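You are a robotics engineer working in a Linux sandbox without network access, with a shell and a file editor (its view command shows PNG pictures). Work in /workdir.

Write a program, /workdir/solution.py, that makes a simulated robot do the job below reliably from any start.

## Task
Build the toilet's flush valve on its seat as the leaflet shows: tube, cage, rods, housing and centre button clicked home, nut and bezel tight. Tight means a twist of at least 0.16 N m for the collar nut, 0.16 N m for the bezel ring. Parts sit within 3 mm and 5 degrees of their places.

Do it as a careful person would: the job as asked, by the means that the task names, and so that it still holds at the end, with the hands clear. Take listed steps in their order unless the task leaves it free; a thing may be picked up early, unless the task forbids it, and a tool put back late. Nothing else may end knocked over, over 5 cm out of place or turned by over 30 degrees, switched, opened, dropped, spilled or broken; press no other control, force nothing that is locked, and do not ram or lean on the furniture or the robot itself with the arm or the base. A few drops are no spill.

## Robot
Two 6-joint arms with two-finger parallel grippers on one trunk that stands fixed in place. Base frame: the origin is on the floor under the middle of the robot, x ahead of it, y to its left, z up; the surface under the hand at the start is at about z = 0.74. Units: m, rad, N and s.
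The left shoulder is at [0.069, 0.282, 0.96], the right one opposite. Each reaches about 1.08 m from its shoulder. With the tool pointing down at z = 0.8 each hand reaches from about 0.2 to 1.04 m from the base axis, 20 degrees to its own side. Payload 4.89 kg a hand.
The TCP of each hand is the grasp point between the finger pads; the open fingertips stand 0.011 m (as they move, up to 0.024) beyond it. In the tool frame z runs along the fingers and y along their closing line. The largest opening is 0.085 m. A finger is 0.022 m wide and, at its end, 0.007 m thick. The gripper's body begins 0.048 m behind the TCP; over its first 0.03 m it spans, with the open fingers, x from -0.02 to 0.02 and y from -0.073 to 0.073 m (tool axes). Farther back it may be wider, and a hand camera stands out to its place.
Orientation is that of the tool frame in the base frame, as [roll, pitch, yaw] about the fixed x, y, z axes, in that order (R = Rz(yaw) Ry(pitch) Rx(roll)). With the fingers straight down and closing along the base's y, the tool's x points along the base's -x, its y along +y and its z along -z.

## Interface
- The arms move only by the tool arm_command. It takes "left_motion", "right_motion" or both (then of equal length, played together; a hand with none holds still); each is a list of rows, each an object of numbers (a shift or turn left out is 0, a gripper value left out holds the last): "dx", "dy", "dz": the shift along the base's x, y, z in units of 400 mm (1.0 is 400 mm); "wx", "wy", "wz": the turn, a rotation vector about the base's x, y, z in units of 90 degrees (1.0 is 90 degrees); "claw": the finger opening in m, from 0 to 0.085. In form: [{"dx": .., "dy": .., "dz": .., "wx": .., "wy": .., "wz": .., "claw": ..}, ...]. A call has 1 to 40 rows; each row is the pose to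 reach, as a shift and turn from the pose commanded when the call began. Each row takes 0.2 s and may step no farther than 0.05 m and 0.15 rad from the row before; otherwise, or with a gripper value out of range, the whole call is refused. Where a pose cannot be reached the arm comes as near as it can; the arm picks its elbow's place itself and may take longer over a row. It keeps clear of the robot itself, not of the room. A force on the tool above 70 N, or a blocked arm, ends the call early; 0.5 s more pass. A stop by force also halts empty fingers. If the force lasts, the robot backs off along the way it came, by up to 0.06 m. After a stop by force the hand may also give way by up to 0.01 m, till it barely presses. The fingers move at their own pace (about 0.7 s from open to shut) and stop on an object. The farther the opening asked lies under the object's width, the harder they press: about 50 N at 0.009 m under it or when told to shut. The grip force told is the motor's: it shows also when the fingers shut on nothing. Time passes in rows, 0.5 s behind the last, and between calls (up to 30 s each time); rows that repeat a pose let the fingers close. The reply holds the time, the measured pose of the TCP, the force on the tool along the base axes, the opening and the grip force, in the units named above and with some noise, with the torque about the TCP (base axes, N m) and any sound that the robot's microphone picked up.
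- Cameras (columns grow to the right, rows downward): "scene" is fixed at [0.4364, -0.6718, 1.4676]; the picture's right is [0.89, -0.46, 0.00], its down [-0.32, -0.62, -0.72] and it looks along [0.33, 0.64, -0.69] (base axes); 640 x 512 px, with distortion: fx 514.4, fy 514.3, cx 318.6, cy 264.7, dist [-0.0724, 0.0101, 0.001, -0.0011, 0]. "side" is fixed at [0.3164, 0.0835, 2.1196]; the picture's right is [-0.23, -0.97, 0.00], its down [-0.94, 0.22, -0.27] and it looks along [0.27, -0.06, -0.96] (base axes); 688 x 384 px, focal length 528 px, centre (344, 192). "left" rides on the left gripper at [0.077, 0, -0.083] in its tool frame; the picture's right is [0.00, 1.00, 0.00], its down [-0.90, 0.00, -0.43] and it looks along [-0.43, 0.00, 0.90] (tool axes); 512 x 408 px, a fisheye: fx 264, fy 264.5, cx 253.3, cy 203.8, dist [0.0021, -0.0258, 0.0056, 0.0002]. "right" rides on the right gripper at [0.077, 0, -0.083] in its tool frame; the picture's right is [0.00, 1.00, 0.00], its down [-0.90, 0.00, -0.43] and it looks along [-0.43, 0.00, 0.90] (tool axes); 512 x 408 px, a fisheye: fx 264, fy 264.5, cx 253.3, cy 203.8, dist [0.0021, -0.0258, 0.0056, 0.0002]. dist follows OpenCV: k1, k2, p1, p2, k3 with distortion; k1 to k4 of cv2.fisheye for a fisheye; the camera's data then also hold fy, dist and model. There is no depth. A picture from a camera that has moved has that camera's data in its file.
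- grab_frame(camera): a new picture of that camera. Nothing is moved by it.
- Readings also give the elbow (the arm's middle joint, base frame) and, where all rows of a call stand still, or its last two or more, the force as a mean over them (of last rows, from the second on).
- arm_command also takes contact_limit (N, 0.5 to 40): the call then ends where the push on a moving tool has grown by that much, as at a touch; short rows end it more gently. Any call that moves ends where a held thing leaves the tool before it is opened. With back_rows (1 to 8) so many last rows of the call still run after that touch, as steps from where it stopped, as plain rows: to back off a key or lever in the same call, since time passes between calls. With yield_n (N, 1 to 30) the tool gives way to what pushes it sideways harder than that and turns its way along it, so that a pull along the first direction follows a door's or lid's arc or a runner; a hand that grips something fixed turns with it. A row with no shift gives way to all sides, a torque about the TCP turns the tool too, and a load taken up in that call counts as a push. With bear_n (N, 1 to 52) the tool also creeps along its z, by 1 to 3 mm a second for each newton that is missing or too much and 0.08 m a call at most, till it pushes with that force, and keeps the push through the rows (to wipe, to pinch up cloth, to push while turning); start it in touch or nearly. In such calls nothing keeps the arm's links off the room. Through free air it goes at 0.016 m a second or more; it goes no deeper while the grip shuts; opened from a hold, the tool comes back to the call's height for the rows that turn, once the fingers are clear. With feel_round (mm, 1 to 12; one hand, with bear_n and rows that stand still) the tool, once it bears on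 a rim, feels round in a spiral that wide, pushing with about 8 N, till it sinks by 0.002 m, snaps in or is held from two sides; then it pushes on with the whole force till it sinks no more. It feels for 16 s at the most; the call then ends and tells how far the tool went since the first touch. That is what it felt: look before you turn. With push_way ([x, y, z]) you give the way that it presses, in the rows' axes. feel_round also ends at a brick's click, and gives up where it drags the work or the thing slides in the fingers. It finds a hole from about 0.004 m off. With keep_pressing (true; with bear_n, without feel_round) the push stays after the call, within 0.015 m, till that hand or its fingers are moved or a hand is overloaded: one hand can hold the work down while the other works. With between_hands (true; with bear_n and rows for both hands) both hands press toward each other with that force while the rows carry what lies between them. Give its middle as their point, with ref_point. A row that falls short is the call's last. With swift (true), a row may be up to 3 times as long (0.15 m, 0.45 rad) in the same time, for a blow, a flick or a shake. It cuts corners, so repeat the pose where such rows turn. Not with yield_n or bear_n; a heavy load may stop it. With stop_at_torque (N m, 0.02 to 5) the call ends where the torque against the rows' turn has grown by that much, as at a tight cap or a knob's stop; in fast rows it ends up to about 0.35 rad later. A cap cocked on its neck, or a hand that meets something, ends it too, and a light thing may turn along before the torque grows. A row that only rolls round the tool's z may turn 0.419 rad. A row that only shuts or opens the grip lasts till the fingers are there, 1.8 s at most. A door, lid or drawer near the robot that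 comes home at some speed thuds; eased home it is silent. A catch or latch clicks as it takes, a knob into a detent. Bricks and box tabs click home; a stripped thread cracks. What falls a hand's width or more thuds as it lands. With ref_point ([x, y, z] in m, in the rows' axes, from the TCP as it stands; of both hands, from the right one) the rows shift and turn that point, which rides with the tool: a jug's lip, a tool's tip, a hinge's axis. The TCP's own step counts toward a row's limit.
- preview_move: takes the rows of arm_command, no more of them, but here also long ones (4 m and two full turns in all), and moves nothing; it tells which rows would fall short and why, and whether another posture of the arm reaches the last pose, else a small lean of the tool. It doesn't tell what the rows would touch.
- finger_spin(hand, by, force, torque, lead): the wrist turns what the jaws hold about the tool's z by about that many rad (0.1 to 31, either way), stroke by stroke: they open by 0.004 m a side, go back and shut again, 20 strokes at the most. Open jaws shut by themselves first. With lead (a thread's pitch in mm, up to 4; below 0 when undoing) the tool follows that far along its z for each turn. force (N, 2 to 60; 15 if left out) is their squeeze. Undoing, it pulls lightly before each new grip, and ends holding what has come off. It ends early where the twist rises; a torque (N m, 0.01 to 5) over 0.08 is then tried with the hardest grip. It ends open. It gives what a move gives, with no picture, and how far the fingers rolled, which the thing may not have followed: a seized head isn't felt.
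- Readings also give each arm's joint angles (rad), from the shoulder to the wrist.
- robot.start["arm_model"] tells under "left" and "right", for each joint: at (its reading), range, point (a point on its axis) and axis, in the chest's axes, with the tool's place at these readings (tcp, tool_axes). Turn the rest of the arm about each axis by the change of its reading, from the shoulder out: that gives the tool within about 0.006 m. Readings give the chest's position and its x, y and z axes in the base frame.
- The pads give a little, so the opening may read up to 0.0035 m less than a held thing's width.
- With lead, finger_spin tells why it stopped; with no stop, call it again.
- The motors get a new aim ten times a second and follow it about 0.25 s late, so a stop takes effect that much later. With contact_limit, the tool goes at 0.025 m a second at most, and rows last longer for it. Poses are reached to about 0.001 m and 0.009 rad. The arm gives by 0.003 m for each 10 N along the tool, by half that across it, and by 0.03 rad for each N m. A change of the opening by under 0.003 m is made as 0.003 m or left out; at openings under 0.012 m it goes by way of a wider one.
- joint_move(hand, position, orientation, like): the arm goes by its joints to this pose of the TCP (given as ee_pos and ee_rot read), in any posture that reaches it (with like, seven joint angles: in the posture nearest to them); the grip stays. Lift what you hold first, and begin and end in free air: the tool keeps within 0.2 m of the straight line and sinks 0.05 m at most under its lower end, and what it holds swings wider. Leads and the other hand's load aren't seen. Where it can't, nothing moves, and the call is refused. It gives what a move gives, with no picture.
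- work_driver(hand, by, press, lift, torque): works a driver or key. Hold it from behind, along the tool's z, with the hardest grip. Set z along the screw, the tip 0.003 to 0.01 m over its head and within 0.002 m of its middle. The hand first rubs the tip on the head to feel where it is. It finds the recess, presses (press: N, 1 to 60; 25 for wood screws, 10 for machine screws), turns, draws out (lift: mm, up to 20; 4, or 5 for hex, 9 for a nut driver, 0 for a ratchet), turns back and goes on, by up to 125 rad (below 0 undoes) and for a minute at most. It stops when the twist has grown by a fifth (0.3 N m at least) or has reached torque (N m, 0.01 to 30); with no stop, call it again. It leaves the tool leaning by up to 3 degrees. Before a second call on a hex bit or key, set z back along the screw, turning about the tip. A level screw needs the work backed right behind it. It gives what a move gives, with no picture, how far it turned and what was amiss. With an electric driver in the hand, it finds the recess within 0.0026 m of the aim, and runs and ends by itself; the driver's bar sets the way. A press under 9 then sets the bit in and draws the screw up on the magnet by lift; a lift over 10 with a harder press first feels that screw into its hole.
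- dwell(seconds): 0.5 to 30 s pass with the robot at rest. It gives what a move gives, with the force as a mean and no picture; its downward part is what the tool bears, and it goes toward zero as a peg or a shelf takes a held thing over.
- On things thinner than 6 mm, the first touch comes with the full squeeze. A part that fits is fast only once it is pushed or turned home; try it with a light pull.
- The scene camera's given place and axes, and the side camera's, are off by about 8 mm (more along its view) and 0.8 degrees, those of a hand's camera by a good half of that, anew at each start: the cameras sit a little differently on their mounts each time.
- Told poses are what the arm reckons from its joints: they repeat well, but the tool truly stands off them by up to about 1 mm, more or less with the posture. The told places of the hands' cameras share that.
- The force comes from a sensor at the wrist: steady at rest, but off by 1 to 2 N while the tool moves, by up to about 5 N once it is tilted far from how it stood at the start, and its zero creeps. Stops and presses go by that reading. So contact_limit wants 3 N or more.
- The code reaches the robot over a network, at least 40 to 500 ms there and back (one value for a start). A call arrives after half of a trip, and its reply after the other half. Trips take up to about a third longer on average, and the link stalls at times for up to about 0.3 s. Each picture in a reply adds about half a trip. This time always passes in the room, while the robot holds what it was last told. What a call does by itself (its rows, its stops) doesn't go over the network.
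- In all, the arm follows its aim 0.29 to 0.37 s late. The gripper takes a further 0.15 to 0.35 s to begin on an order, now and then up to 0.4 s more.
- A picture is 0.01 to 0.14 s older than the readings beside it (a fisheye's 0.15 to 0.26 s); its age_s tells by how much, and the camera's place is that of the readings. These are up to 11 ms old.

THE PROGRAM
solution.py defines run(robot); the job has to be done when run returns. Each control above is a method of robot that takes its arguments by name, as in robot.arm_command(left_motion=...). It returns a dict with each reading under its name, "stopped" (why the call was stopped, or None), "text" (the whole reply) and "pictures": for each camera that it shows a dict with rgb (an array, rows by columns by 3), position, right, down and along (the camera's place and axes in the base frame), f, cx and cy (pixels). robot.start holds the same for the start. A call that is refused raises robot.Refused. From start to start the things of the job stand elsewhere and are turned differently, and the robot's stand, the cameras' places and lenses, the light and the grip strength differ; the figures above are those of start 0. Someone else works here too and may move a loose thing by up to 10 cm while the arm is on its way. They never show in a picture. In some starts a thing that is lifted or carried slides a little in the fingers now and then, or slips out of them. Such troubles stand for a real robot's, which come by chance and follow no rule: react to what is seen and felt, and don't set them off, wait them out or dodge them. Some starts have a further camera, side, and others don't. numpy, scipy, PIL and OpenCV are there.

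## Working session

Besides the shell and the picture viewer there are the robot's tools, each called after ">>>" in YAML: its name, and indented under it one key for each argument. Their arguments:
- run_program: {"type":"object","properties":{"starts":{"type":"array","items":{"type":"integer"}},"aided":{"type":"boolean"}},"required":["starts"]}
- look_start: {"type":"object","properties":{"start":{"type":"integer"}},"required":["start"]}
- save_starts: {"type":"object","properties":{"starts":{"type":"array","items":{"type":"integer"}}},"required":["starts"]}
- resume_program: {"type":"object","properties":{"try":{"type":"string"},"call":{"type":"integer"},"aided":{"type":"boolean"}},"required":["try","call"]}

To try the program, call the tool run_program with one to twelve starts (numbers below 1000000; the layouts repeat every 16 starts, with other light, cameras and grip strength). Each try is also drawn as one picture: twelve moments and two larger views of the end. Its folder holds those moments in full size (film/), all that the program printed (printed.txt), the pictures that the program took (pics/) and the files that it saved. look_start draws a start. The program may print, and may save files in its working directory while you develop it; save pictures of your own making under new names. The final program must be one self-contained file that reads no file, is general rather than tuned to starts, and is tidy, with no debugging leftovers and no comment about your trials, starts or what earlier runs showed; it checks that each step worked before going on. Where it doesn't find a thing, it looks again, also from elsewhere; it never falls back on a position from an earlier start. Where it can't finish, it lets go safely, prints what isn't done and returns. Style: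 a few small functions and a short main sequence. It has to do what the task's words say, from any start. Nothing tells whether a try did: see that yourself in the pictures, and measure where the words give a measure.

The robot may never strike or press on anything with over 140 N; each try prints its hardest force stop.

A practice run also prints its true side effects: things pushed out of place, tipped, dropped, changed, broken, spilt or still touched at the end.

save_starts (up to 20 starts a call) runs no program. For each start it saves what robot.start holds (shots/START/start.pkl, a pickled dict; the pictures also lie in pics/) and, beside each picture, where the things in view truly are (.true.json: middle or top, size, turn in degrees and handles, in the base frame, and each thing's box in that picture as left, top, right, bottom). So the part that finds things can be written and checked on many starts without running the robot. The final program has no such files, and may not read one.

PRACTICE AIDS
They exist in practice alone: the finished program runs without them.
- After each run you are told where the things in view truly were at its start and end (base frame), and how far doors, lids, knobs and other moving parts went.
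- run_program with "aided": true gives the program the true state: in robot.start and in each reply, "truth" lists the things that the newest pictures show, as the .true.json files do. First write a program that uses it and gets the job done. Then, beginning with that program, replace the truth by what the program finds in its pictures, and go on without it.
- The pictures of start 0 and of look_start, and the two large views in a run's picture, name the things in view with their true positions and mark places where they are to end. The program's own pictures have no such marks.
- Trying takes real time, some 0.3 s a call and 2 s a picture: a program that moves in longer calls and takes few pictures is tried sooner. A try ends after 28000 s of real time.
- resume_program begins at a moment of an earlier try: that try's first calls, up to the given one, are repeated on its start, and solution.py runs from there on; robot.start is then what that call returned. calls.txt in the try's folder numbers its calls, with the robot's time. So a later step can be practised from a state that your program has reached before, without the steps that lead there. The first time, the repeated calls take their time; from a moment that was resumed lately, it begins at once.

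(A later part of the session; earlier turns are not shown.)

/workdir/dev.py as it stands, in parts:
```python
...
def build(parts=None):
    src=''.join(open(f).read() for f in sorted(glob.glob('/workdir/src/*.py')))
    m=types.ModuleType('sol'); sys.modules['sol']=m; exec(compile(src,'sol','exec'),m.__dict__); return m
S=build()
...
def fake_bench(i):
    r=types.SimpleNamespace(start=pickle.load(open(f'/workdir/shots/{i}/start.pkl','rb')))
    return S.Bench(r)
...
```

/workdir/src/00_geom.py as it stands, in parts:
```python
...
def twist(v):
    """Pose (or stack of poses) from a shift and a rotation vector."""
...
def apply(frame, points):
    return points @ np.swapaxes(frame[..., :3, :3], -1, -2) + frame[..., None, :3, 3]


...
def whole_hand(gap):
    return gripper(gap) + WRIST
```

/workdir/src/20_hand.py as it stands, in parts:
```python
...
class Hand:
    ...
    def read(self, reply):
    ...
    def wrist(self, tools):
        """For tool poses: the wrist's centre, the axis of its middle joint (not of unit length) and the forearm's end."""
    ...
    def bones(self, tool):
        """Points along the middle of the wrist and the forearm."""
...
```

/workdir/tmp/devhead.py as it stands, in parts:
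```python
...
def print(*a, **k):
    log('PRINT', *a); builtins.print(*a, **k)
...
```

```bash
cd /workdir; grep -h "short\|blocked" runs/027_start{19,26}/log.txt | cut -c1-200; cat > tmp/selfc.py <<'EOF'
import sys; sys.path.insert(0,'/workdir')
from dev import *
import re
from scipy.spatial.transform import Rotation as R
np.set_printoptions(suppress=True,precision=2,linewidth=200)
rows=[]
for d in glob.glob('runs/027_*'):
    st=int(d.split('start')[1]); b=fake_bench(st%16); txt=open(d+'/replies.txt').read()
    for h in b.hands:
        s=h.side; last=None
        for p,r,j,e in zip(*[[eval(m) for m in re.findall(s+k+r': (.*)',txt)] for k in('_ee_pos','_ee_rot','_joint angles','_elbow')]):
            if j[5]<2.2 and j[5]>0.6 or last is not None and np.abs(np.subtract(j,last)).max()<.03: continue
            last=j
            T=S.twist(np.r_[1000*np.array(p),R.from_euler('xyz',r).as_rotvec()])
            bo=h.bones(T); pts=S.apply(T,S.whole_hand(30).hull); end,el=bo[-8],bo[-1]
            fa=np.linspace(end,el,30); pts=pts[(S.apply(S.inv(T),pts)[:,2]>-201)]
            c,ax,_=h.wrist(T); 
            rows.append((round(np.linalg.norm(pts[:,None]-fa,axis=-1).min()),st,s,j[4],j[5],j[6],round(np.linalg.norm(el-1000*np.array(e)))))
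for r in sorted(rows)[:25]: print(r)
EOF
python tmp/selfc.py
```

```text
[140]   >> left hand out of reach, approached as far as the arm can: row 22 (row 22: joint 3 at its end (1 is at the shoulder); short by 0.012 m and 0.0 rad)
[142]   >> left hand out of reach, approached as far as the arm can: row 4 (row 4: joint 3 at its end (1 is at the shoulder); short by 0.005 m and 0.0 rad)
[144]   >> left hand out of reach, approached as far as the arm can: row 3 (row 3: joint 3 at its end (1 is at the shoulder); short by 0.005 m and 0.0 rad)
[105]   >> left hand out of reach, approached as far as the arm can: row 23 (row 23: joint 3 at its end (1 is at the shoulder); short by 0.005 m and 0.0 rad)
(43, 18, 'left', 1.955, 2.508, -1.045, 4)
(44, 18, 'left', 2.025, 2.51, -1.056, 3)
(44, 18, 'left', 2.07, 2.51, -1.056, 3)
(54, 16, 'left', 3.035, 2.62, -2.519, 4)
(56, 16, 'left', 3.014, 2.588, -2.473, 4)
(56, 16, 'left', 3.074, 2.611, -2.55, 4)
(57, 20, 'left', 1.496, 2.271, -0.572, 3)
(57, 20, 'left', 1.546, 2.274, -0.576, 4)
(57, 20, 'left', 1.583, 2.269, -0.571, 3)
(60, 20, 'left', 4.452, 2.239, -0.003, 2)
(60, 31, 'left', 4.405, 2.4, 0.003, 2)
(60, 31, 'left', 4.405, 2.403, 0.002, 2)
(62, 16, 'left', 1.316, 2.307, -1.175, 4)
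(62, 17, 'right', 4.203, 2.531, 0.005, 3)
(62, 18, 'left', 4.355, 2.332, -0.003, 2)
(62, 18, 'left', 4.363, 2.323, -0.002, 2)
(62, 31, 'left', 4.365, 2.321, 0.0, 2)
(63, 17, 'right', 4.224, 2.52, -0.009, 2)
(64, 21, 'left', 4.26, 2.389, 0.005, 2)
(64, 21, 'left', 4.26, 2.395, 0.002, 3)
(66, 18, 'left', 4.294, 2.255, -0.002, 2)
(67, 17, 'right', 4.17, 2.447, 0.005, 2)
(67, 21, 'left', 4.217, 2.325, -0.007, 2)
(67, 26, 'left', 4.164, 2.45, 0.002, 3)
(67, 26, 'left', 4.164, 2.454, 0.0, 2)
```

```bash
cd /workdir; python - <<'EOF'
s=open('tmp/selfc.py').read()
s=s.replace("rows.append((round(np.linalg.norm(pts[:,None]-fa,axis=-1).min()),","D=np.linalg.norm(pts[:,None]-fa,axis=-1); a,k=np.unravel_index(D.argmin(),D.shape); rows.append((round(D.min()),int(k),S.apply(S.inv(T),pts)[a].round().tolist(),")
s=s.replace("[:25]","[:14]")
open('tmp/selfc.py','w').write(s)
EOF
python tmp/selfc.py; grep -n "left_joint" runs/027_start16/replies.txt | tail -8 | cut -c1-100
```

```text
(43, 0, [101.0, -14.0, -118.0], 18, 'left', 1.955, 2.508, -1.045, 4)
(44, 0, [101.0, -14.0, -118.0], 18, 'left', 2.025, 2.51, -1.056, 3)
(44, 0, [101.0, -14.0, -118.0], 18, 'left', 2.07, 2.51, -1.056, 3)
(54, 0, [-20.0, -73.0, -100.0], 16, 'left', 3.035, 2.62, -2.519, 4)
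(56, 0, [-20.0, -73.0, -100.0], 16, 'left', 3.014, 2.588, -2.473, 4)
(56, 0, [-20.0, -73.0, -100.0], 16, 'left', 3.074, 2.611, -2.55, 4)
(57, 0, [101.0, 14.0, -118.0], 20, 'left', 1.496, 2.271, -0.572, 3)
(57, 0, [101.0, 14.0, -118.0], 20, 'left', 1.546, 2.274, -0.576, 4)
(57, 0, [101.0, 14.0, -118.0], 20, 'left', 1.583, 2.269, -0.571, 3)
(60, 7, [0.0, 58.0, -200.0], 20, 'left', 4.452, 2.239, -0.003, 2)
(60, 7, [-0.0, 58.0, -200.0], 31, 'left', 4.405, 2.4, 0.003, 2)
(60, 7, [0.0, 58.0, -200.0], 31, 'left', 4.405, 2.403, 0.002, 2)
(62, 0, [101.0, -14.0, -118.0], 16, 'left', 1.316, 2.307, -1.175, 4)
(62, 0, [101.0, -14.0, -118.0], 17, 'right', 4.203, 2.531, 0.005, 3)
8010:left_joint angles: [0.712, 0.719, 0.0, 1.44, 3.025, 2.625, -2.508]
8033:left_joint angles: [0.712, 0.719, 0.0, 1.44, 3.025, 2.625, -2.508]
8058:left_joint angles: [0.712, 0.719, 0.0, 1.44, 3.025, 2.625, -2.508]
8081:left_joint angles: [0.712, 0.719, 0.0, 1.44, 3.025, 2.625, -2.508]
8104:left_joint angles: [0.668, 0.702, 0.0, 1.459, 3.014, 2.588, -2.473]
8127:left_joint angles: [0.668, 0.71, 0.0, 1.452, 3.016, 2.606, -2.48]
8150:left_joint angles: [0.668, 0.709, 0.0, 1.456, 3.012, 2.609, -2.478]
8174:left_joint angles: [0.67, 0.709, 0.0, 1.454, 3.014, 2.611, -2.48]
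```

```bash
cd /workdir; sed -n '/before valve cage/,$p' runs/027_start23/log.txt | cut -c1-200 | head -12; n=$(grep -m1 -o "^\[[0-9]*\]   >> .*left the tool" runs/027_start23/log.txt | grep -o "[0-9]*" | head -1); awk -v a=$((n-2)) -v b=$n '/^===/{p=($2>=a && $2<=b)} p' runs/027_start23/replies.txt | grep -E "===|left_ee|left_finger|left_grip|stopped|heard|clock" | cut -c1-200
```

```text
[98] CHECKPOINT before valve cage
[98] valve cage left lean 0.62 slide 0 to overflow tube
[100] #19 spot valve cage fit=0.58 moved=[ 1.39 -0.56  0.04]
[104]   >> heard: thud
[104]   >> stopped in row 12 (left hand): the held thing left the tool; the commanded pose is now the measured one
[104] PRINT the valve cage slipped out of the fingers; trying again
[104] CHECKPOINT trouble
[105]   >> heard: thud
[129] stray valve cage [(np.float64(0.08), 1, array([661., 399.])), (np.float64(0.07), 1, array([ 977., -126.])), (np.float64(0.07), 1, array([986., 156.])), (np.float64(0.04), 1, array([779., 451.]))
[129] {'seat': [720, 50, 740], 'leaflet': [991, -11, 740], 'top bridge': [774, -129, 740], 'small float': [694, 401, 740], 'stop collar': [808, 459, 740], 'centre button': [874, 31, 750], 'slider weig
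[129] CHECKPOINT looked again
[129] PRINT the valve cage was not found where it can be gripped; trying again
=== 102 arm_command {}
clock: 318.1
left_ee_pos: [0.6117, 0.2054, 0.8384]
left_ee_rot: [-3.138, -0.62, 2.963]
left_finger_gap: 0.0403
left_grip_force: 43.6
=== 103 arm_command {}
clock: 320.6
left_ee_pos: [0.6114, 0.2051, 0.8631]
left_ee_rot: [-3.138, -0.62, 2.963]
left_finger_gap: 0.0403
left_grip_force: 44.2
=== 104 arm_command {}
clock: 323.5
left_ee_pos: [0.6141, 0.2014, 1.0778]
left_ee_rot: [-3.135, -0.62, 2.927]
left_finger_gap: 0.0299
left_grip_force: 0.1
heard: thud
stopped in row 12 (left hand): the held thing left the tool; the commanded pose is now the measured one
```

View /workdir/runs/027_start23/film.png

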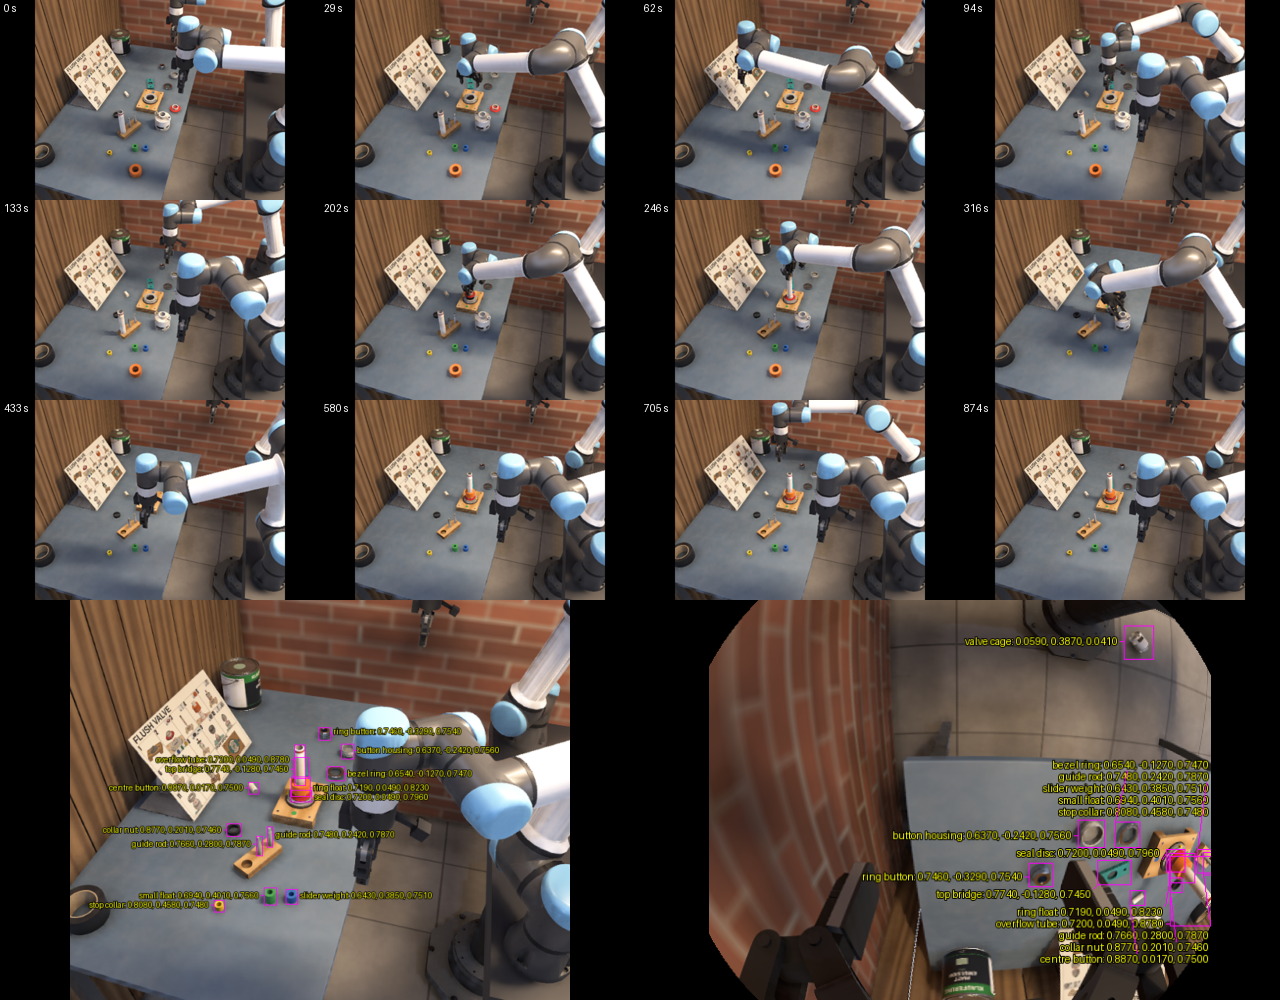

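```bash
cd /workdir && wc -l src/*.py tmp/devhead.py && cat src/00_geom.py src/05_parts.py
```

```text
  269 src/00_geom.py
   57 src/05_parts.py
  157 src/10_vision.py
  122 src/15_survey.py
  159 src/20_hand.py
  152 src/30_bench.py
  145 src/40_plan.py
  287 src/50_job.py
   64 tmp/devhead.py
 1412 total
"""Builds the toilet's flush valve on its seat, in the order of the leaflet.

Lengths are in mm, angles in rad, forces in N; poses are 4 x 4 matrices in the base frame.
Things are found by fitting their outlines to the pictures of the two hand cameras.
"""
import itertools
import re
from dataclasses import dataclass, replace
from functools import cached_property, lru_cache

import cv2
import numpy as np
from numpy.linalg import inv, norm
from scipy.optimize import least_squares
from scipy.spatial.transform import Rotation

TABLE = 740.0


class Failed(Exception):
    """A step could not be done."""


# ---------------------------------------------------------------- poses

def twist(v):
    """Pose (or stack of poses) from a shift and a rotation vector."""
    v = np.asarray(v, float)
    out = np.zeros(v.shape[:-1] + (4, 4))
    out[..., :3, :3] = Rotation.from_rotvec(v[..., 3:]).as_matrix()
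    out[..., :3, 3] = v[..., :3]
    out[..., 3, 3] = 1
    return out


def pose(x=0, y=0, z=0, yaw=0, pitch=0):
    return twist([x, y, z, 0, 0, yaw]) @ twist([0, 0, 0, 0, pitch, 0])


def tool_pose(x, y, z, yaw=0, lean=0):
    """Fingers down; at yaw 0 the camera is on the robot's side, and a lean above 0 brings it to the top."""
    return pose(x, y, z, yaw, np.pi + lean)


def raised(frame, height):
    return pose(z=height) @ frame


def level(frame):
    """The frame with the same origin and the base's axes."""
    return pose(*frame[:3, 3])


def apply(frame, points):
    return points @ np.swapaxes(frame[..., :3, :3], -1, -2) + frame[..., None, :3, 3]


def turn_vector(frame):
    return Rotation.from_matrix(frame[:3, :3]).as_rotvec()


def heading(vector):
    return np.arctan2(vector[1], vector[0])


def wrap(angle):
    return (angle + np.pi) % (2 * np.pi) - np.pi


def grid(*axes):
    return np.stack(np.meshgrid(*axes, indexing="ij"), -1).reshape(-1, len(axes))


# ---------------------------------------------------------------- shapes

def circle(z, radius, x=0):
    angle = np.linspace(0, 2 * np.pi, int(np.clip(2.5 * radius, 20, 64)), endpoint=False)
    cos, sin = np.cos(angle), np.sin(angle)
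    return np.c_[x + radius * cos, radius * sin, z + 0 * cos, -sin, cos, 0 * cos]


def segment(a, b):
    a, step = np.array(a, float), np.subtract(b, a)
    count = int(np.clip(norm(step) / 3, 2, 20))
    return np.c_[a + np.outer((np.arange(count) + 0.5) / count, step), np.tile(step / norm(step), (count, 1))]


def span(start, way, low, high):
    """The stretch of the rays start + t * way that lies between low and high, for one coordinate."""
    way = np.where(abs(way) < 1e-9, 1e-9, way)
    a, b = (low - start) / way, (high - start) / way
    return np.minimum(a, b), np.maximum(a, b)


@dataclass(frozen=True)
class Shape:
    """A solid, z up from its foot. Edges are rows of a point and its tangent."""
    rings: tuple = ()   # (z from, z to, inner radius, outer radius, x)
    boxes: tuple = ()   # (x from, x to, y from, y to, z from, z to)
    marks: tuple = ()   # circles on its faces: (z, radius, x)

    def __add__(self, other):
        return Shape(self.rings + other.rings, self.boxes + other.boxes, self.marks + other.marks)

    def shifted(self, dx, dz):
        return Shape(tuple((a + dz, b + dz, inner, outer, x + dx) for a, b, inner, outer, x in self.rings),
                     tuple((a + dx, b + dx, c, d, e + dz, f + dz) for a, b, c, d, e, f in self.boxes),
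                     tuple((z + dz, radius, x + dx) for z, radius, x in self.marks))

    @cached_property
    def height(self):
        return max([ring[1] for ring in self.rings] + [box[5] for box in self.boxes])

    @cached_property
    def radius(self):
        return max([0] + [ring[3] for ring in self.rings])

    @cached_property
    def creases(self):
        """The edges that stay in place whichever side they are seen from."""
        def solid(z, radius, x):
            return any(a < z < b and inner < radius < outer and at == x for a, b, inner, outer, at in self.rings)
        rims = {(z, r, ring[4]) for ring in self.rings for z in ring[:2] for r in ring[2:4] if r}
        edges = [circle(z, r, x) for z, r, x in sorted(rims)
                 if sum(solid(z + dz, r + dr, x) for dz in (-0.1, 0.1) for dr in (-0.1, 0.1)) % 2]
        edges += [circle(*mark) for mark in self.marks]
        for x0, x1, y0, y1, _, top in self.boxes:
            corners = [(x0, y0, top), (x1, y0, top), (x1, y1, top), (x0, y1, top)]
            edges += [segment(corners[i - 1], corners[i]) for i in range(4)]
        return np.vstack(edges)

    def outline(self, eye):
        """The edges and the silhouettes that are seen from eye."""
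        edges = [self.creases]
        for low, high, _, radius, x in self.rings:
            away = np.hypot(eye[0] - x, eye[1])
            if away > 1.2 * radius and high - low > 8:
                for angle in heading((eye[0] - x, eye[1])) + np.array([-1, 1]) * np.arccos(radius / away):
                    at = (x + radius * np.cos(angle), radius * np.sin(angle))
                    edges.append(segment((*at, low), (*at, high)))
        edges = np.vstack(edges)
        return edges[~self.hides(edges[:, :3], eye)]

    def hides(self, points, eye, skin=0.15):
        """Which of the points this solid, less its skin, hides from eye."""
        way = eye - points
        hidden = np.zeros(len(points), bool)
        for low, high, inner, outer, x in self.rings:
            enter, leave = np.clip(span(points[:, 2], way[:, 2], low + skin, high - skin), 0, 1)
            start, flat = points[:, :2] - (x, 0), way[:, :2]
            nearest = np.clip(-(start * flat).sum(1) / ((flat ** 2).sum(1) + 1e-9), enter, leave)
            least, *ends = (norm(start + t[:, None] * flat, axis=1) for t in (nearest, enter, leave))
            hidden |= (enter < leave) & (least < outer - skin) & (np.maximum(*ends) > (inner and inner + skin))
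        for box in self.boxes:
            enter, leave = np.clip(span(points, way, np.add(box[::2], skin), np.subtract(box[1::2], skin)), 0, 1)
            hidden |= enter.max(1) < leave.min(1)
        return hidden

    def distance(self, points, far=12):
        """The least distance of the points from this solid, up to far; below 0 inside it."""
        points = points[((points > self.bounds[0] - far) & (points < self.bounds[1] + far)).all(1)]
        if not len(points):
            return far
        beyond = [np.maximum(box[::2] - points, points - box[1::2]) for box in self.boxes]
        for low, high, inner, outer, x in self.rings:
            radius, z = np.hypot(points[:, 0] - x, points[:, 1]), points[:, 2]
            beyond.append(np.stack([np.maximum(radius - outer, (inner or -outer) - radius), low - z, z - high], 1))
        beyond = np.vstack(beyond)
        return min(far, (norm(np.maximum(beyond, 0), axis=1) + np.minimum(beyond.max(1), 0)).min())

    @cached_property
    def bounds(self):
        return self.hull.min(0), self.hull.max(0)

    @cached_property
    def filled(self):
        return Shape(tuple((low, high, 0, outer, x) for low, high, _, outer, x in self.rings), self.boxes)

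    @cached_property
    def hull(self):
        """Points on its outside, for testing clearance."""
        points = [circle(z, outer, x)[::2, :3] for low, high, _, outer, x in self.rings
                  for z in np.linspace(low, high, 2 + int((high - low) / 25))]
        points += [grid(*(np.linspace(a, b, min(2 + int((b - a) / 16), 9)) for a, b in zip(box[::2], box[1::2])))
                   for box in self.boxes]
        return np.vstack(points)


def turned(*rings, marks=()):
    return Shape(rings=tuple((*ring, 0) for ring in rings), marks=marks)


def lying(shape):
    """How a round part rests on its side, with its middle over the origin."""
    return pose(-shape.height / 2, 0, shape.radius, pitch=np.pi / 2)


def reversed_(shape, frame):
    """The same place, with the ends changed over."""
    return frame @ twist([0, 0, shape.height, np.pi, 0, 0])


def spacing(shape, frame, others):
    """The least distance from a solid to the others, which are (shape, pose) pairs."""
    own = apply(frame, shape.hull)
    theirs = np.vstack([apply(at, other.hull) for other, at in others])
    return min([shape.distance(apply(inv(frame), theirs))]
               + [other.distance(apply(inv(at), own)) for other, at in others if other.boxes])


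def crowded(shape, frame, others):
    """Whether a solid, seen from above, lies in one of the others."""
    middle = apply(frame, np.array([[0, 0, shape.height / 2]]))[0]
    plumb = grid(middle[:1], middle[1:2], TABLE + np.arange(2, 60, 6))
    return any(other.filled.distance(apply(inv(at), plumb)) < 6 for other, at in others)


SEAT = turned((34, 37, 0, 46), (37, 43, 24, 43.3), (43, 49, 24, 36.5)) + Shape(
    boxes=((-85, 85, -62, 62, 22, 34),), marks=((34, 8, 66.4), (34, 8, -66.4)))
HOLDER = Shape(boxes=((-65, 65, -28, 28, 0, 22),))
LEAFLET = Shape(boxes=((0, 150, -225, 225, 0, 315),))
ROD = turned((0, 69, 0, 5.9), (69, 82.6, 0, 4))
ROD_X = 37
SHAPES = {
    "seat": SEAT,
    "holder": HOLDER,
    "leaflet": LEAFLET,
    "seal disc": turned((0, 6, 0, 23), (6, 10, 0, 32), (10, 24, 14.3, 18.1)),
    "overflow tube": turned((0, 168, 11.4, 13.8), marks=((158.2, 13.8, 0), (163, 13.8, 0))),
    "ring float": turned((0, 30, 14.7, 27.9)),
    "valve cage": turned((0, 68, 37, 40.6), (68, 71, 14.6, 40.6), (71, 92, 14.6, 20.5)) + Shape(
        rings=((68, 84, 6.3, 9.5, ROD_X), (68, 84, 6.3, 9.5, -ROD_X))),
    "first rod": ROD,
    "second rod": ROD,
    "slider weight": turned((0, 22, 6.3, 14.3)),
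    "stop collar": turned((0, 16, 6.3, 10.9)),
    "small float": turned((0, 32, 6.3, 14.3)),
    "top bridge": Shape(boxes=((-50, 50, -21, 21, 0, 10),), marks=((10, 14.8, 0), (10, 4.8, ROD_X), (10, 4.8, -ROD_X))),
    "collar nut": turned((0, 12, 14.1, 20.1)),
    "button housing": turned((0, 12.3, 14, 17.5), (12.3, 16.5, 0, 25.5), (16.5, 32, 22.3, 25.5)),
    "ring button": turned((0, 15.7, 10.4, 21.8), (15.7, 28, 10.4, 19.3)),
    "centre button": turned((0, 38, 0, 10)),
    "bezel ring": turned((0, 10, 25.5, 28.4), (10, 13, 19.9, 28.4)),
}

CAMERA = twist([77, 0, -83, 0, -0.4451, 0]) @ pose(yaw=np.pi / 2)
WRIST = Shape(rings=((-200, -100, 0, 39, 0), (-300, -200, 0, 58, 0)),
              boxes=((-59, -33, -19, 19, -122, -84), (66, 101, -14, 14, -118, -84)))


def fingertip(gap):
    """How far the fingertips stand beyond the TCP."""
    return np.interp(gap, (0, 20, 40, 60, 70, 85), (24.1, 24.2, 22.6, 18.8, 16.2, 11.1))


@lru_cache(maxsize=None)
def gripper(gap):
    """Fingers and palm in the tool frame, at an opening in whole mm."""
    pad, tip = gap / 2, fingertip(gap)
    finger = ((-11, 11, pad, pad + 7, tip - 8, tip), (-11, 11, pad, pad + 14, tip - 38, tip - 8),
              (-20, 20, pad, pad + 30, tip - 52, tip - 35))
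    other = tuple((a, b, -d, -c, e, f) for a, b, c, d, e, f in finger)
    return Shape(boxes=finger + other + ((-20, 20, -73, 73, -100, -48),))



@lru_cache(maxsize=None)
def whole_hand(gap):
    return gripper(gap) + WRIST


# ---------------------------------------------------------------- the leaflet

@dataclass(frozen=True)
class Part:
    name: str
    mate: str               # what it goes into or over; empty while it is only moved on the table
    foot: float             # height of its foot over the table once it is home
    width: float            # where it is gripped
    floor: float            # the fingertips stay this far over its foot
    joint: str = "rests"    # or "clicks" or "screws"
    x: float = 0            # its place toward the green dot
    leans: tuple = (0, -0.2, 0.2, -0.4)     # of the hand against its axis, the best first
    turns: tuple = ()       # of the hand about its axis, where it is not round
    slides: tuple = (0,)    # how far it may be left to slide down
    depth: float = 99       # the fingertips go no farther beyond its axis
    base: tuple = (0,) * 6  # shift and turn of the frame in which the grip is laid out

    @property
    def shape(self):
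        return SHAPES[self.name]

    @property
    def way(self):
        """How far it travels once its foot has come to the top of its mate."""
        if not self.mate:
            return 0
        return sum(part.foot for part in PARTS if part.name == self.mate) + SHAPES[self.mate].height - self.foot


PARTS = (
    Part("seal disc", "seat", 44, 36.2, 11.5),
    Part("overflow tube", "seal disc", 54, 27.6, 135, "clicks"),
    Part("ring float", "overflow tube", 68, 55.8, 4, leans=(1.0, 0.68), slides=(0, 26)),
    Part("valve cage", "overflow tube", 43, 41, 73, "clicks", leans=(0.62, 0.7, -0.62),
         turns=tuple(grid((0, np.pi), np.linspace(-0.9, 0.9, 9)).sum(1))),
    Part("first rod", "valve cage", 117.5, 11.8, 49, "clicks", ROD_X),
    Part("second rod", "valve cage", 117.5, 11.8, 49, "clicks", -ROD_X),
    Part("slider weight", "second rod", 127, 28.6, 9, x=-ROD_X),
    Part("stop collar", "first rod", 127, 21.8, 5, x=ROD_X),
    Part("small float", "first rod", 143, 28.6, 14, x=ROD_X),
    Part("top bridge", "overflow tube", 186, 42, 2, turns=(0, np.pi)),
    Part("collar nut", "overflow tube", 196, 40.4, 5.5, "screws"),
    Part("button housing", "overflow tube", 210, 51, 15, "clicks"),
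    Part("ring button", "button housing", 226, 38.2, 17.5),
    Part("centre button", "ring button", 226, 20, 29.5, "clicks"),
    Part("bezel ring", "ring button", 231.5, 57.5, 3, "screws"),
)
PART = {part.name: part for part in PARTS}
IN_HOLDER = {"overflow tube": 42, "second rod": -6, "first rod": -48}
SLIM = (*IN_HOLDER, "centre button")     # these can go straight home from lying on their side
TWO_ENDED = ("seat", "holder", "valve cage", "top bridge")
COLOURS = {"seal disc": (2, -1, -1), "ring float": (1, 0, -1), "slider weight": (-1, 0, 1), "stop collar": (2, 1, -3),
           "small float": (-1, 2, -1), "top bridge": (-2, 1, 1), "holder": (1, 0, -1)}
PRESSED = {"overflow tube": (168, 16), "valve cage": (71, 50), "first rod": (82.6, 0), "second rod": (82.6, 0),
           "button housing": (32, 41), "centre button": (38, 0)}    # the face that the fingertips push on, and their opening
```

```bash
cd /workdir && cat src/10_vision.py src/15_survey.py
```

```text
# ---------------------------------------------------------------- pictures

def edge_field(image):
    """Per pixel: the edge's strength, from 0 to 1, at twice the angle of its normal."""
    image = cv2.GaussianBlur(image, (0, 0), 0.7)
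    dx, dy = (cv2.Sobel(image, -1, i, 1 - i) / 8 for i in (1, 0))
    xx, yy, xy = (dx * dx).sum(2), (dy * dy).sum(2), (dx * dy).sum(2)
    grain = np.median((xx + yy)[::4, ::4][image[::4, ::4].sum(2) > 0])
    return (xx - yy + 2j * xy) / (xx + yy + 5 * grain + 10)


class View:
    """One picture of a hand's fisheye camera."""

    def __init__(self, hand, picture):
        self.hand, self.lens = hand, picture
        self.rgb = picture["rgb"].astype(np.float32)
        self.smooth = cv2.GaussianBlur(self.rgb, (0, 0), 0.6)
        self.told = twist(np.r_[1000 * np.array(picture["position"]), 0, 0, 0])
        self.told[:3, :3] = Rotation.from_matrix(np.array([picture[k] for k in ("right", "down", "along")]).T).as_matrix()
        self.tool = self.told @ inv(CAMERA)
        self.fingers = gripper(round(hand.gap))

    @property
    def camera(self):
        return self.told @ self.hand.mount

    @cached_property
    def field(self):
        return edge_field(self.rgb)

    def pixels(self, points, camera=None):
        x, y, z = np.moveaxis(apply(inv(self.camera if camera is None else camera), points), -1, 0)
        off = np.hypot(x, y) + 1e-9
        angle = np.arctan2(off, z)
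        scale = angle * np.polyval([*self.lens["dist"][::-1], 1], np.minimum(angle, 1.4) ** 2) / off
        return np.stack([self.lens["cx"] + self.lens["f"] * scale * x, self.lens["cy"] + self.lens["fy"] * scale * y], -1)

    def framed(self, pixels):
        off = pixels - (self.lens["cx"], self.lens["cy"])
        return (abs(off) < np.array(self.rgb.shape[1::-1]) / 2 - 8).all(-1) & (norm(off, axis=-1) < 262)

    def sees(self, points, others=()):
        """Which points are in the picture, hidden neither by the hand nor by the others: (shape, pose) pairs."""
        seen = self.framed(self.pixels(points))
        for shape, frame, skin in [(self.fingers, self.tool, -1)] + [(*other, 0.15) for other in others]:
            local = apply(inv(frame), np.vstack([points, self.camera[:3, 3]]))
            seen &= ~shape.hides(local[:-1], local[-1], skin)
        return seen

    def outline(self, shape, frame, others=()):
        edges = shape.outline((inv(frame) @ self.camera)[:3, 3])
        return edges[self.sees(apply(frame, edges[:, :3]), others)]

    def trace(self, edges, frames):
        """Pixels and unit normals of the edges of a thing at one pose or a stack of poses."""
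        at = self.pixels(apply(frames, edges[:, :3]))
        along = self.pixels(apply(frames, edges[:, :3] + 0.1 * edges[:, 3:])) - at
        return at, along[..., ::-1] * (1, -1) / (norm(along, axis=-1, keepdims=True) + 1e-9)

    def match(self, edges, frames):
        """How well each edge lies on an edge of the picture, at each pose: 1 at best, about 0 by chance."""
        at, normal = self.trace(edges, frames)
        column, row = np.moveaxis(np.rint(at).astype(int).clip(0, np.array(self.rgb.shape[1::-1]) - 1), -1, 0)
        return (self.field[row, column] * (normal @ (1, -1j)) ** 2).real

    def sample(self, pixels):
        pixels = pixels.astype(np.float32)
        return cv2.remap(self.smooth, pixels[..., 0], pixels[..., 1], cv2.INTER_CUBIC)

    def nearest_edges(self, at, normal, reach):
        """Along each normal, the offset of the best edge within reach pixels, and a weight for it."""
        steps = np.arange(-reach - 1, reach + 1.01, 0.25)
        line = at[:, None] + steps[:, None] * normal[:, None]
        profile = sum(self.sample(line + side * normal[:, None, ::-1] * (1, -1)) for side in (-1, 0, 1)) / 3
        slope, steps = norm(profile[:, 6:] - profile[:, :-6], axis=2), steps[3:-3]
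        before, here, after = slope[:, :-2], slope[:, 1:-1], slope[:, 2:]
        peaks = here * (here >= before) * (here >= after) * np.exp(-(steps[1:-1] / reach) ** 2)
        best = np.arange(len(at)), peaks.argmax(1)
        bend = np.minimum(before[best] - 2 * here[best] + after[best], -1e-3)
        offset = steps[1:-1][best[1]] + np.clip((before[best] - after[best]) / bend, -1, 1) / 8
        return np.c_[offset, peaks[best] ** 2 / (peaks[best] ** 2 + 12 ** 2)]

    def colour(self, points):
        return np.median(self.sample(self.pixels(points)[None])[0], axis=0)


def refine(views, shape, start, slack, pivot=None, others=()):
    """Fits a pose to the nearest edges; slack is how far it is likely to be off along and about the axes of pivot."""
    pivot = start if pivot is None else pivot
    axes = np.diag(slack)[np.flatnonzero(slack)]
    x = np.zeros(len(axes))

    def placed(x):
        return pivot @ twist(x @ axes) @ inv(pivot) @ start

    for reach in (3, 2, 1.5, 1.5):
        rows = [np.zeros((0, len(x) + 2))]
        for view in views:
            edges = view.outline(shape, placed(x), others)
            if len(edges):
                at, normal = view.trace(edges, placed(x))
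                nudged = view.pixels(apply(placed(x + 0.01 * np.eye(len(x))), edges[:, :3]))
                rows.append(np.c_[((nudged - at) * normal).sum(-1).T / 0.01, view.nearest_edges(at, normal, reach)])
        rows = np.vstack(rows)
        slopes, offsets, weights, step = rows[:, :-2], rows[:, -2], rows[:, -1], 0 * x
        for _ in range(6):
            trust = weights / (1 + ((offsets - slopes @ step) / (reach / 3)) ** 2)
            step = np.linalg.solve(slopes.T * trust @ slopes + np.eye(len(x)), slopes.T @ (trust * offsets) - x)
        x = x + step
    return placed(x)


def quality(views, shape, frame, others=()):
    """The share of the outline that lies right on edges of the pictures."""
    hits = [np.zeros(5)]
    for view in views:
        edges = view.outline(shape, frame, others)
        if len(edges):
            offsets = view.nearest_edges(*view.trace(edges, frame), 1.5)[:, 0]
            hits.append(view.match(edges, frame) * np.exp(-(offsets / 0.9) ** 2))
    return np.concatenate(hits).mean()


def search(view, shape, start, ranges, pivot=None, others=()):
    """The best pose on a grid; ranges holds (half width, step) for axes 0 to 5 of pivot."""
    pivot = start if pivot is None else pivot
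    edges = view.outline(shape, start, others)
    if len(edges) < 15:
        return start
    axes = [np.arange(-round(half / step), round(half / step) + 1) * step
            for half, step in (ranges.get(axis, (0, 1)) for axis in range(6))]
    frames = pivot @ twist(grid(*axes)) @ inv(pivot) @ start
    edges = edges[::1 + len(edges) // 200]
    scores = np.concatenate([view.match(edges, frames[i:i + 1000]).mean(1) for i in range(0, len(frames), 1000)])
    return frames[scores.argmax()]



def calibrate(views, seat):
    """Finds how the camera sits on its mount from several views of the seat; returns the seat's pose."""
    views = [view for view in views if view.sees(apply(seat, SEAT.creases[:, :3])).mean() > 0.85]
    fits = [refine([view], SEAT, search(view, SEAT, seat, {0: (18, 1.2), 1: (18, 1.2), 5: (0.06, 0.015)}),
                   (3, 3, 6, 0.015, 0.015, 0.015)) for view in views]
    points = SEAT.creases[::8, :3]
    seen = [(view, points[shown], view.pixels(apply(fit, points[shown])))
            for view, fit in zip(views, fits) for shown in [view.sees(apply(fit, points))]]
    slack = np.array([3, 3, 6, 0.008, 0.008, 0.008, 10, 10, 0.3, 0, 0, 0.1])

    def misfit(x):
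        mount, frame = twist((x * slack)[:6]), seat @ twist((x * slack)[6:])
        return np.concatenate([(view.pixels(apply(frame, own), view.told @ mount) - at).ravel() for view, own, at in seen] + [x / 2])

    solution = least_squares(misfit, np.zeros(12), loss="soft_l1", f_scale=0.5)
    views[0].hand.mount = twist((solution.x * slack)[:6])
    return seat @ twist((solution.x * slack)[6:])

# ---------------------------------------------------------------- the table from above

class Survey:
    """Pictures laid together into plans of the table, one for each height."""
    STEP = 1.5

    def __init__(self, views, screens=()):
        self.views, self.screens, self.layers = views, screens, {}
        eyes = np.array([view.camera[:2, 3] for view in views])
        self.X, self.Y = (np.arange(low, high, self.STEP) for low, high in zip(eyes.min(0) - (130, 220), eyes.max(0) + (260, 220)))

    def layer(self, height):
        """Edge field and colour at a height over the table."""
        if height not in self.layers:
            size = len(self.X), len(self.Y)
            field, colour, total = np.zeros(size, np.complex64), np.zeros((*size, 3), np.float32), np.zeros(size, np.float32)
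            for view in self.views:
                eye = view.camera[:3, 3]
                reach = 0.85 * (eye[2] - TABLE - height)
                window = tuple(slice(*np.searchsorted(axis, (at - reach, at + reach))) for axis, at in zip((self.X, self.Y), eye))
                xs, ys = self.X[window[0]], self.Y[window[1]]
                if min(len(xs), len(ys)) < 16:
                    continue
                points = grid(xs, ys, [TABLE + height]).reshape(len(xs), len(ys), 3)
                at = view.pixels(points).astype(np.float32)
                plan = cv2.remap(view.rgb, at[..., 0], at[..., 1], cv2.INTER_LINEAR)
                coarse = points[::6, ::6]
                seen = view.sees(coarse.reshape(-1, 3), self.screens).reshape(coarse.shape[:2]).astype(np.float32)
                weight = cv2.resize(cv2.erode(seen, np.ones((3, 3))), plan.shape[1::-1])
                weight *= np.clip(1.6 - 1.6 * norm(points[..., :2] - eye[:2], axis=-1) / reach, 0, 1)
                field[window] += weight * edge_field(plan)
                colour[window] += weight[..., None] * plan
                total[window] += weight
            self.layers[height] = field / (total + 0.1), (colour / (total[..., None] + 1e-6)).astype(np.uint8)
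        return self.layers[height]

    def scores(self, edges, frame):
        """The match of the edges, turned and raised by frame, at every place of the table."""
        edges = np.c_[apply(frame, edges[:, :3]), edges[:, 3:] @ frame[:3, :3].T]
        out = np.zeros((len(self.X), len(self.Y)), np.float32)
        heights = 2 * np.rint(edges[:, 2] / 2).astype(int)
        for height in set(heights):
            own = edges[heights == height]
            cells = np.rint(own[:, :2] / self.STEP).astype(int)
            half = abs(cells).max()
            kernel = np.zeros((2 * half + 1,) * 2, np.complex64)
            np.add.at(kernel, tuple((cells + half).T), (own[:, 3:5] @ (-1, 1j)) ** 2)
            field = self.layer(height)[0]
            out += cv2.filter2D(field.real, -1, kernel.real) + cv2.filter2D(field.imag, -1, kernel.imag)
        return out / len(edges)

    def candidates(self, shape, rest, yaws, others):
        """The poses, clear of the others, at which a shape that rests in this way matches best."""
        edges = shape.outline(inv(rest)[:3] @ (0, 0, 300, 1))
        scores = np.array([self.scores(edges, pose(yaw=yaw) @ rest) for yaw in yaws])
        best, found = scores.max(0), []
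        for _ in range(40):
            i, j = np.unravel_index(best.argmax(), best.shape)
            cv2.circle(best, (int(j), int(i)), 8, -1, -1)
            frame = pose(self.X[i], self.Y[j], TABLE, yaws[scores[:, i, j].argmax()]) @ rest
            if not crowded(shape, frame, others):
                found.append(frame)
            if len(found) == 5:
                break
        return found

    def leaflet(self, seat):
        """The pose of the leaflet, from its lower edge, which runs across the table behind the seat."""
        edges = np.vstack([segment((0, y, 1), (0, y + 60, 1)) for y in range(-210, 210, 60)])
        yaws = np.arange(-0.2, 0.21, 0.01)
        scores = np.array([self.scores(edges, pose(yaw=yaw)) for yaw in yaws])
        scores[:, abs(self.X - seat[0, 3] - 270) > 90] = 0
        k, i, j = np.unravel_index(scores.argmax(), scores.shape)
        return pose(self.X[i] - 3, self.Y[j], TABLE, yaws[k], 0.52)

    def sightings(self, name, rest, others=()):
        """Where a thing that rests in this way may be, clear of the others, as (quality, pose)."""
        shape, found = SHAPES[name], []
        yaws = np.arange(0, np.pi, 0.1) if name in TWO_ENDED else [0]
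        if abs(rest[2, 2]) < 0.5:
            yaws = np.arange(0, np.pi * min(len(shape.rings), 2), min(6 / shape.height, 0.1))
        for frame in self.candidates(shape, rest, yaws, others):
            views = sorted(self.views, key=lambda view: norm((view.camera - frame)[:2, 3] + (50, 0)))[:3]
            frame = refine(views, shape, frame, (2, 2, 0, 0, 0, 0.05 * (len(yaws) > 1)), level(frame), others)
            if coloured(views, name, frame):
                found.append((quality(views, shape, frame, others), frame))
        return found


def coloured(views, name, frame):
    """Whether the thing at this pose has the hue that goes with its name."""
    if name not in COLOURS:
        return True
    hue = np.array(COLOURS[name]) / norm(COLOURS[name])
    shape, hits = SHAPES[name], []
    for view in views:
        edges = view.outline(shape, frame)
        if len(edges):
            at, normal = view.trace(edges, frame)
            colours = view.sample(np.stack([at - 1.5 * normal, at + 1.5 * normal]))
            tints = colours - colours.mean(-1, keepdims=True)
            hits.append(np.mean(tints @ hue > np.maximum(0.75 * norm(tints, axis=-1), 22)))
    return max(hits, default=0) > 0.3


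def top_mark(views, name, frame, others=()):
    """Above 0 where the tube's red band or the button's green end is seen at the top of this pose, below 0 where at its foot."""
    vote = 0
    for view, (sign, way) in itertools.product(views, ((1, frame), (-1, reversed_(SHAPES[name], frame)))):
        eye = (inv(way) @ view.camera)[:3, 3]
        if name == "centre button":
            facing, points, hue = (eye[2] - 38) / norm(eye - (0, 0, 38)), circle(38, 2.5)[:, :3], (-0.5, 1, -0.5)
        elif name == "overflow tube":
            band = pose(yaw=heading(eye))
            facing, points, hue = norm(eye[:2]) / norm(eye - (0, 0, 160)), apply(band, grid([13.8], (-2, 2), (160, 161))), (1, -0.5, -0.5)
        else:
            return 0
        if facing > 0.25 and view.sees(apply(way, points), others).all():
            colour = view.colour(apply(way, points))
            vote += sign * facing * (colour @ hue / (colour.mean() + 10) - 0.2 * facing)
    return vote
```

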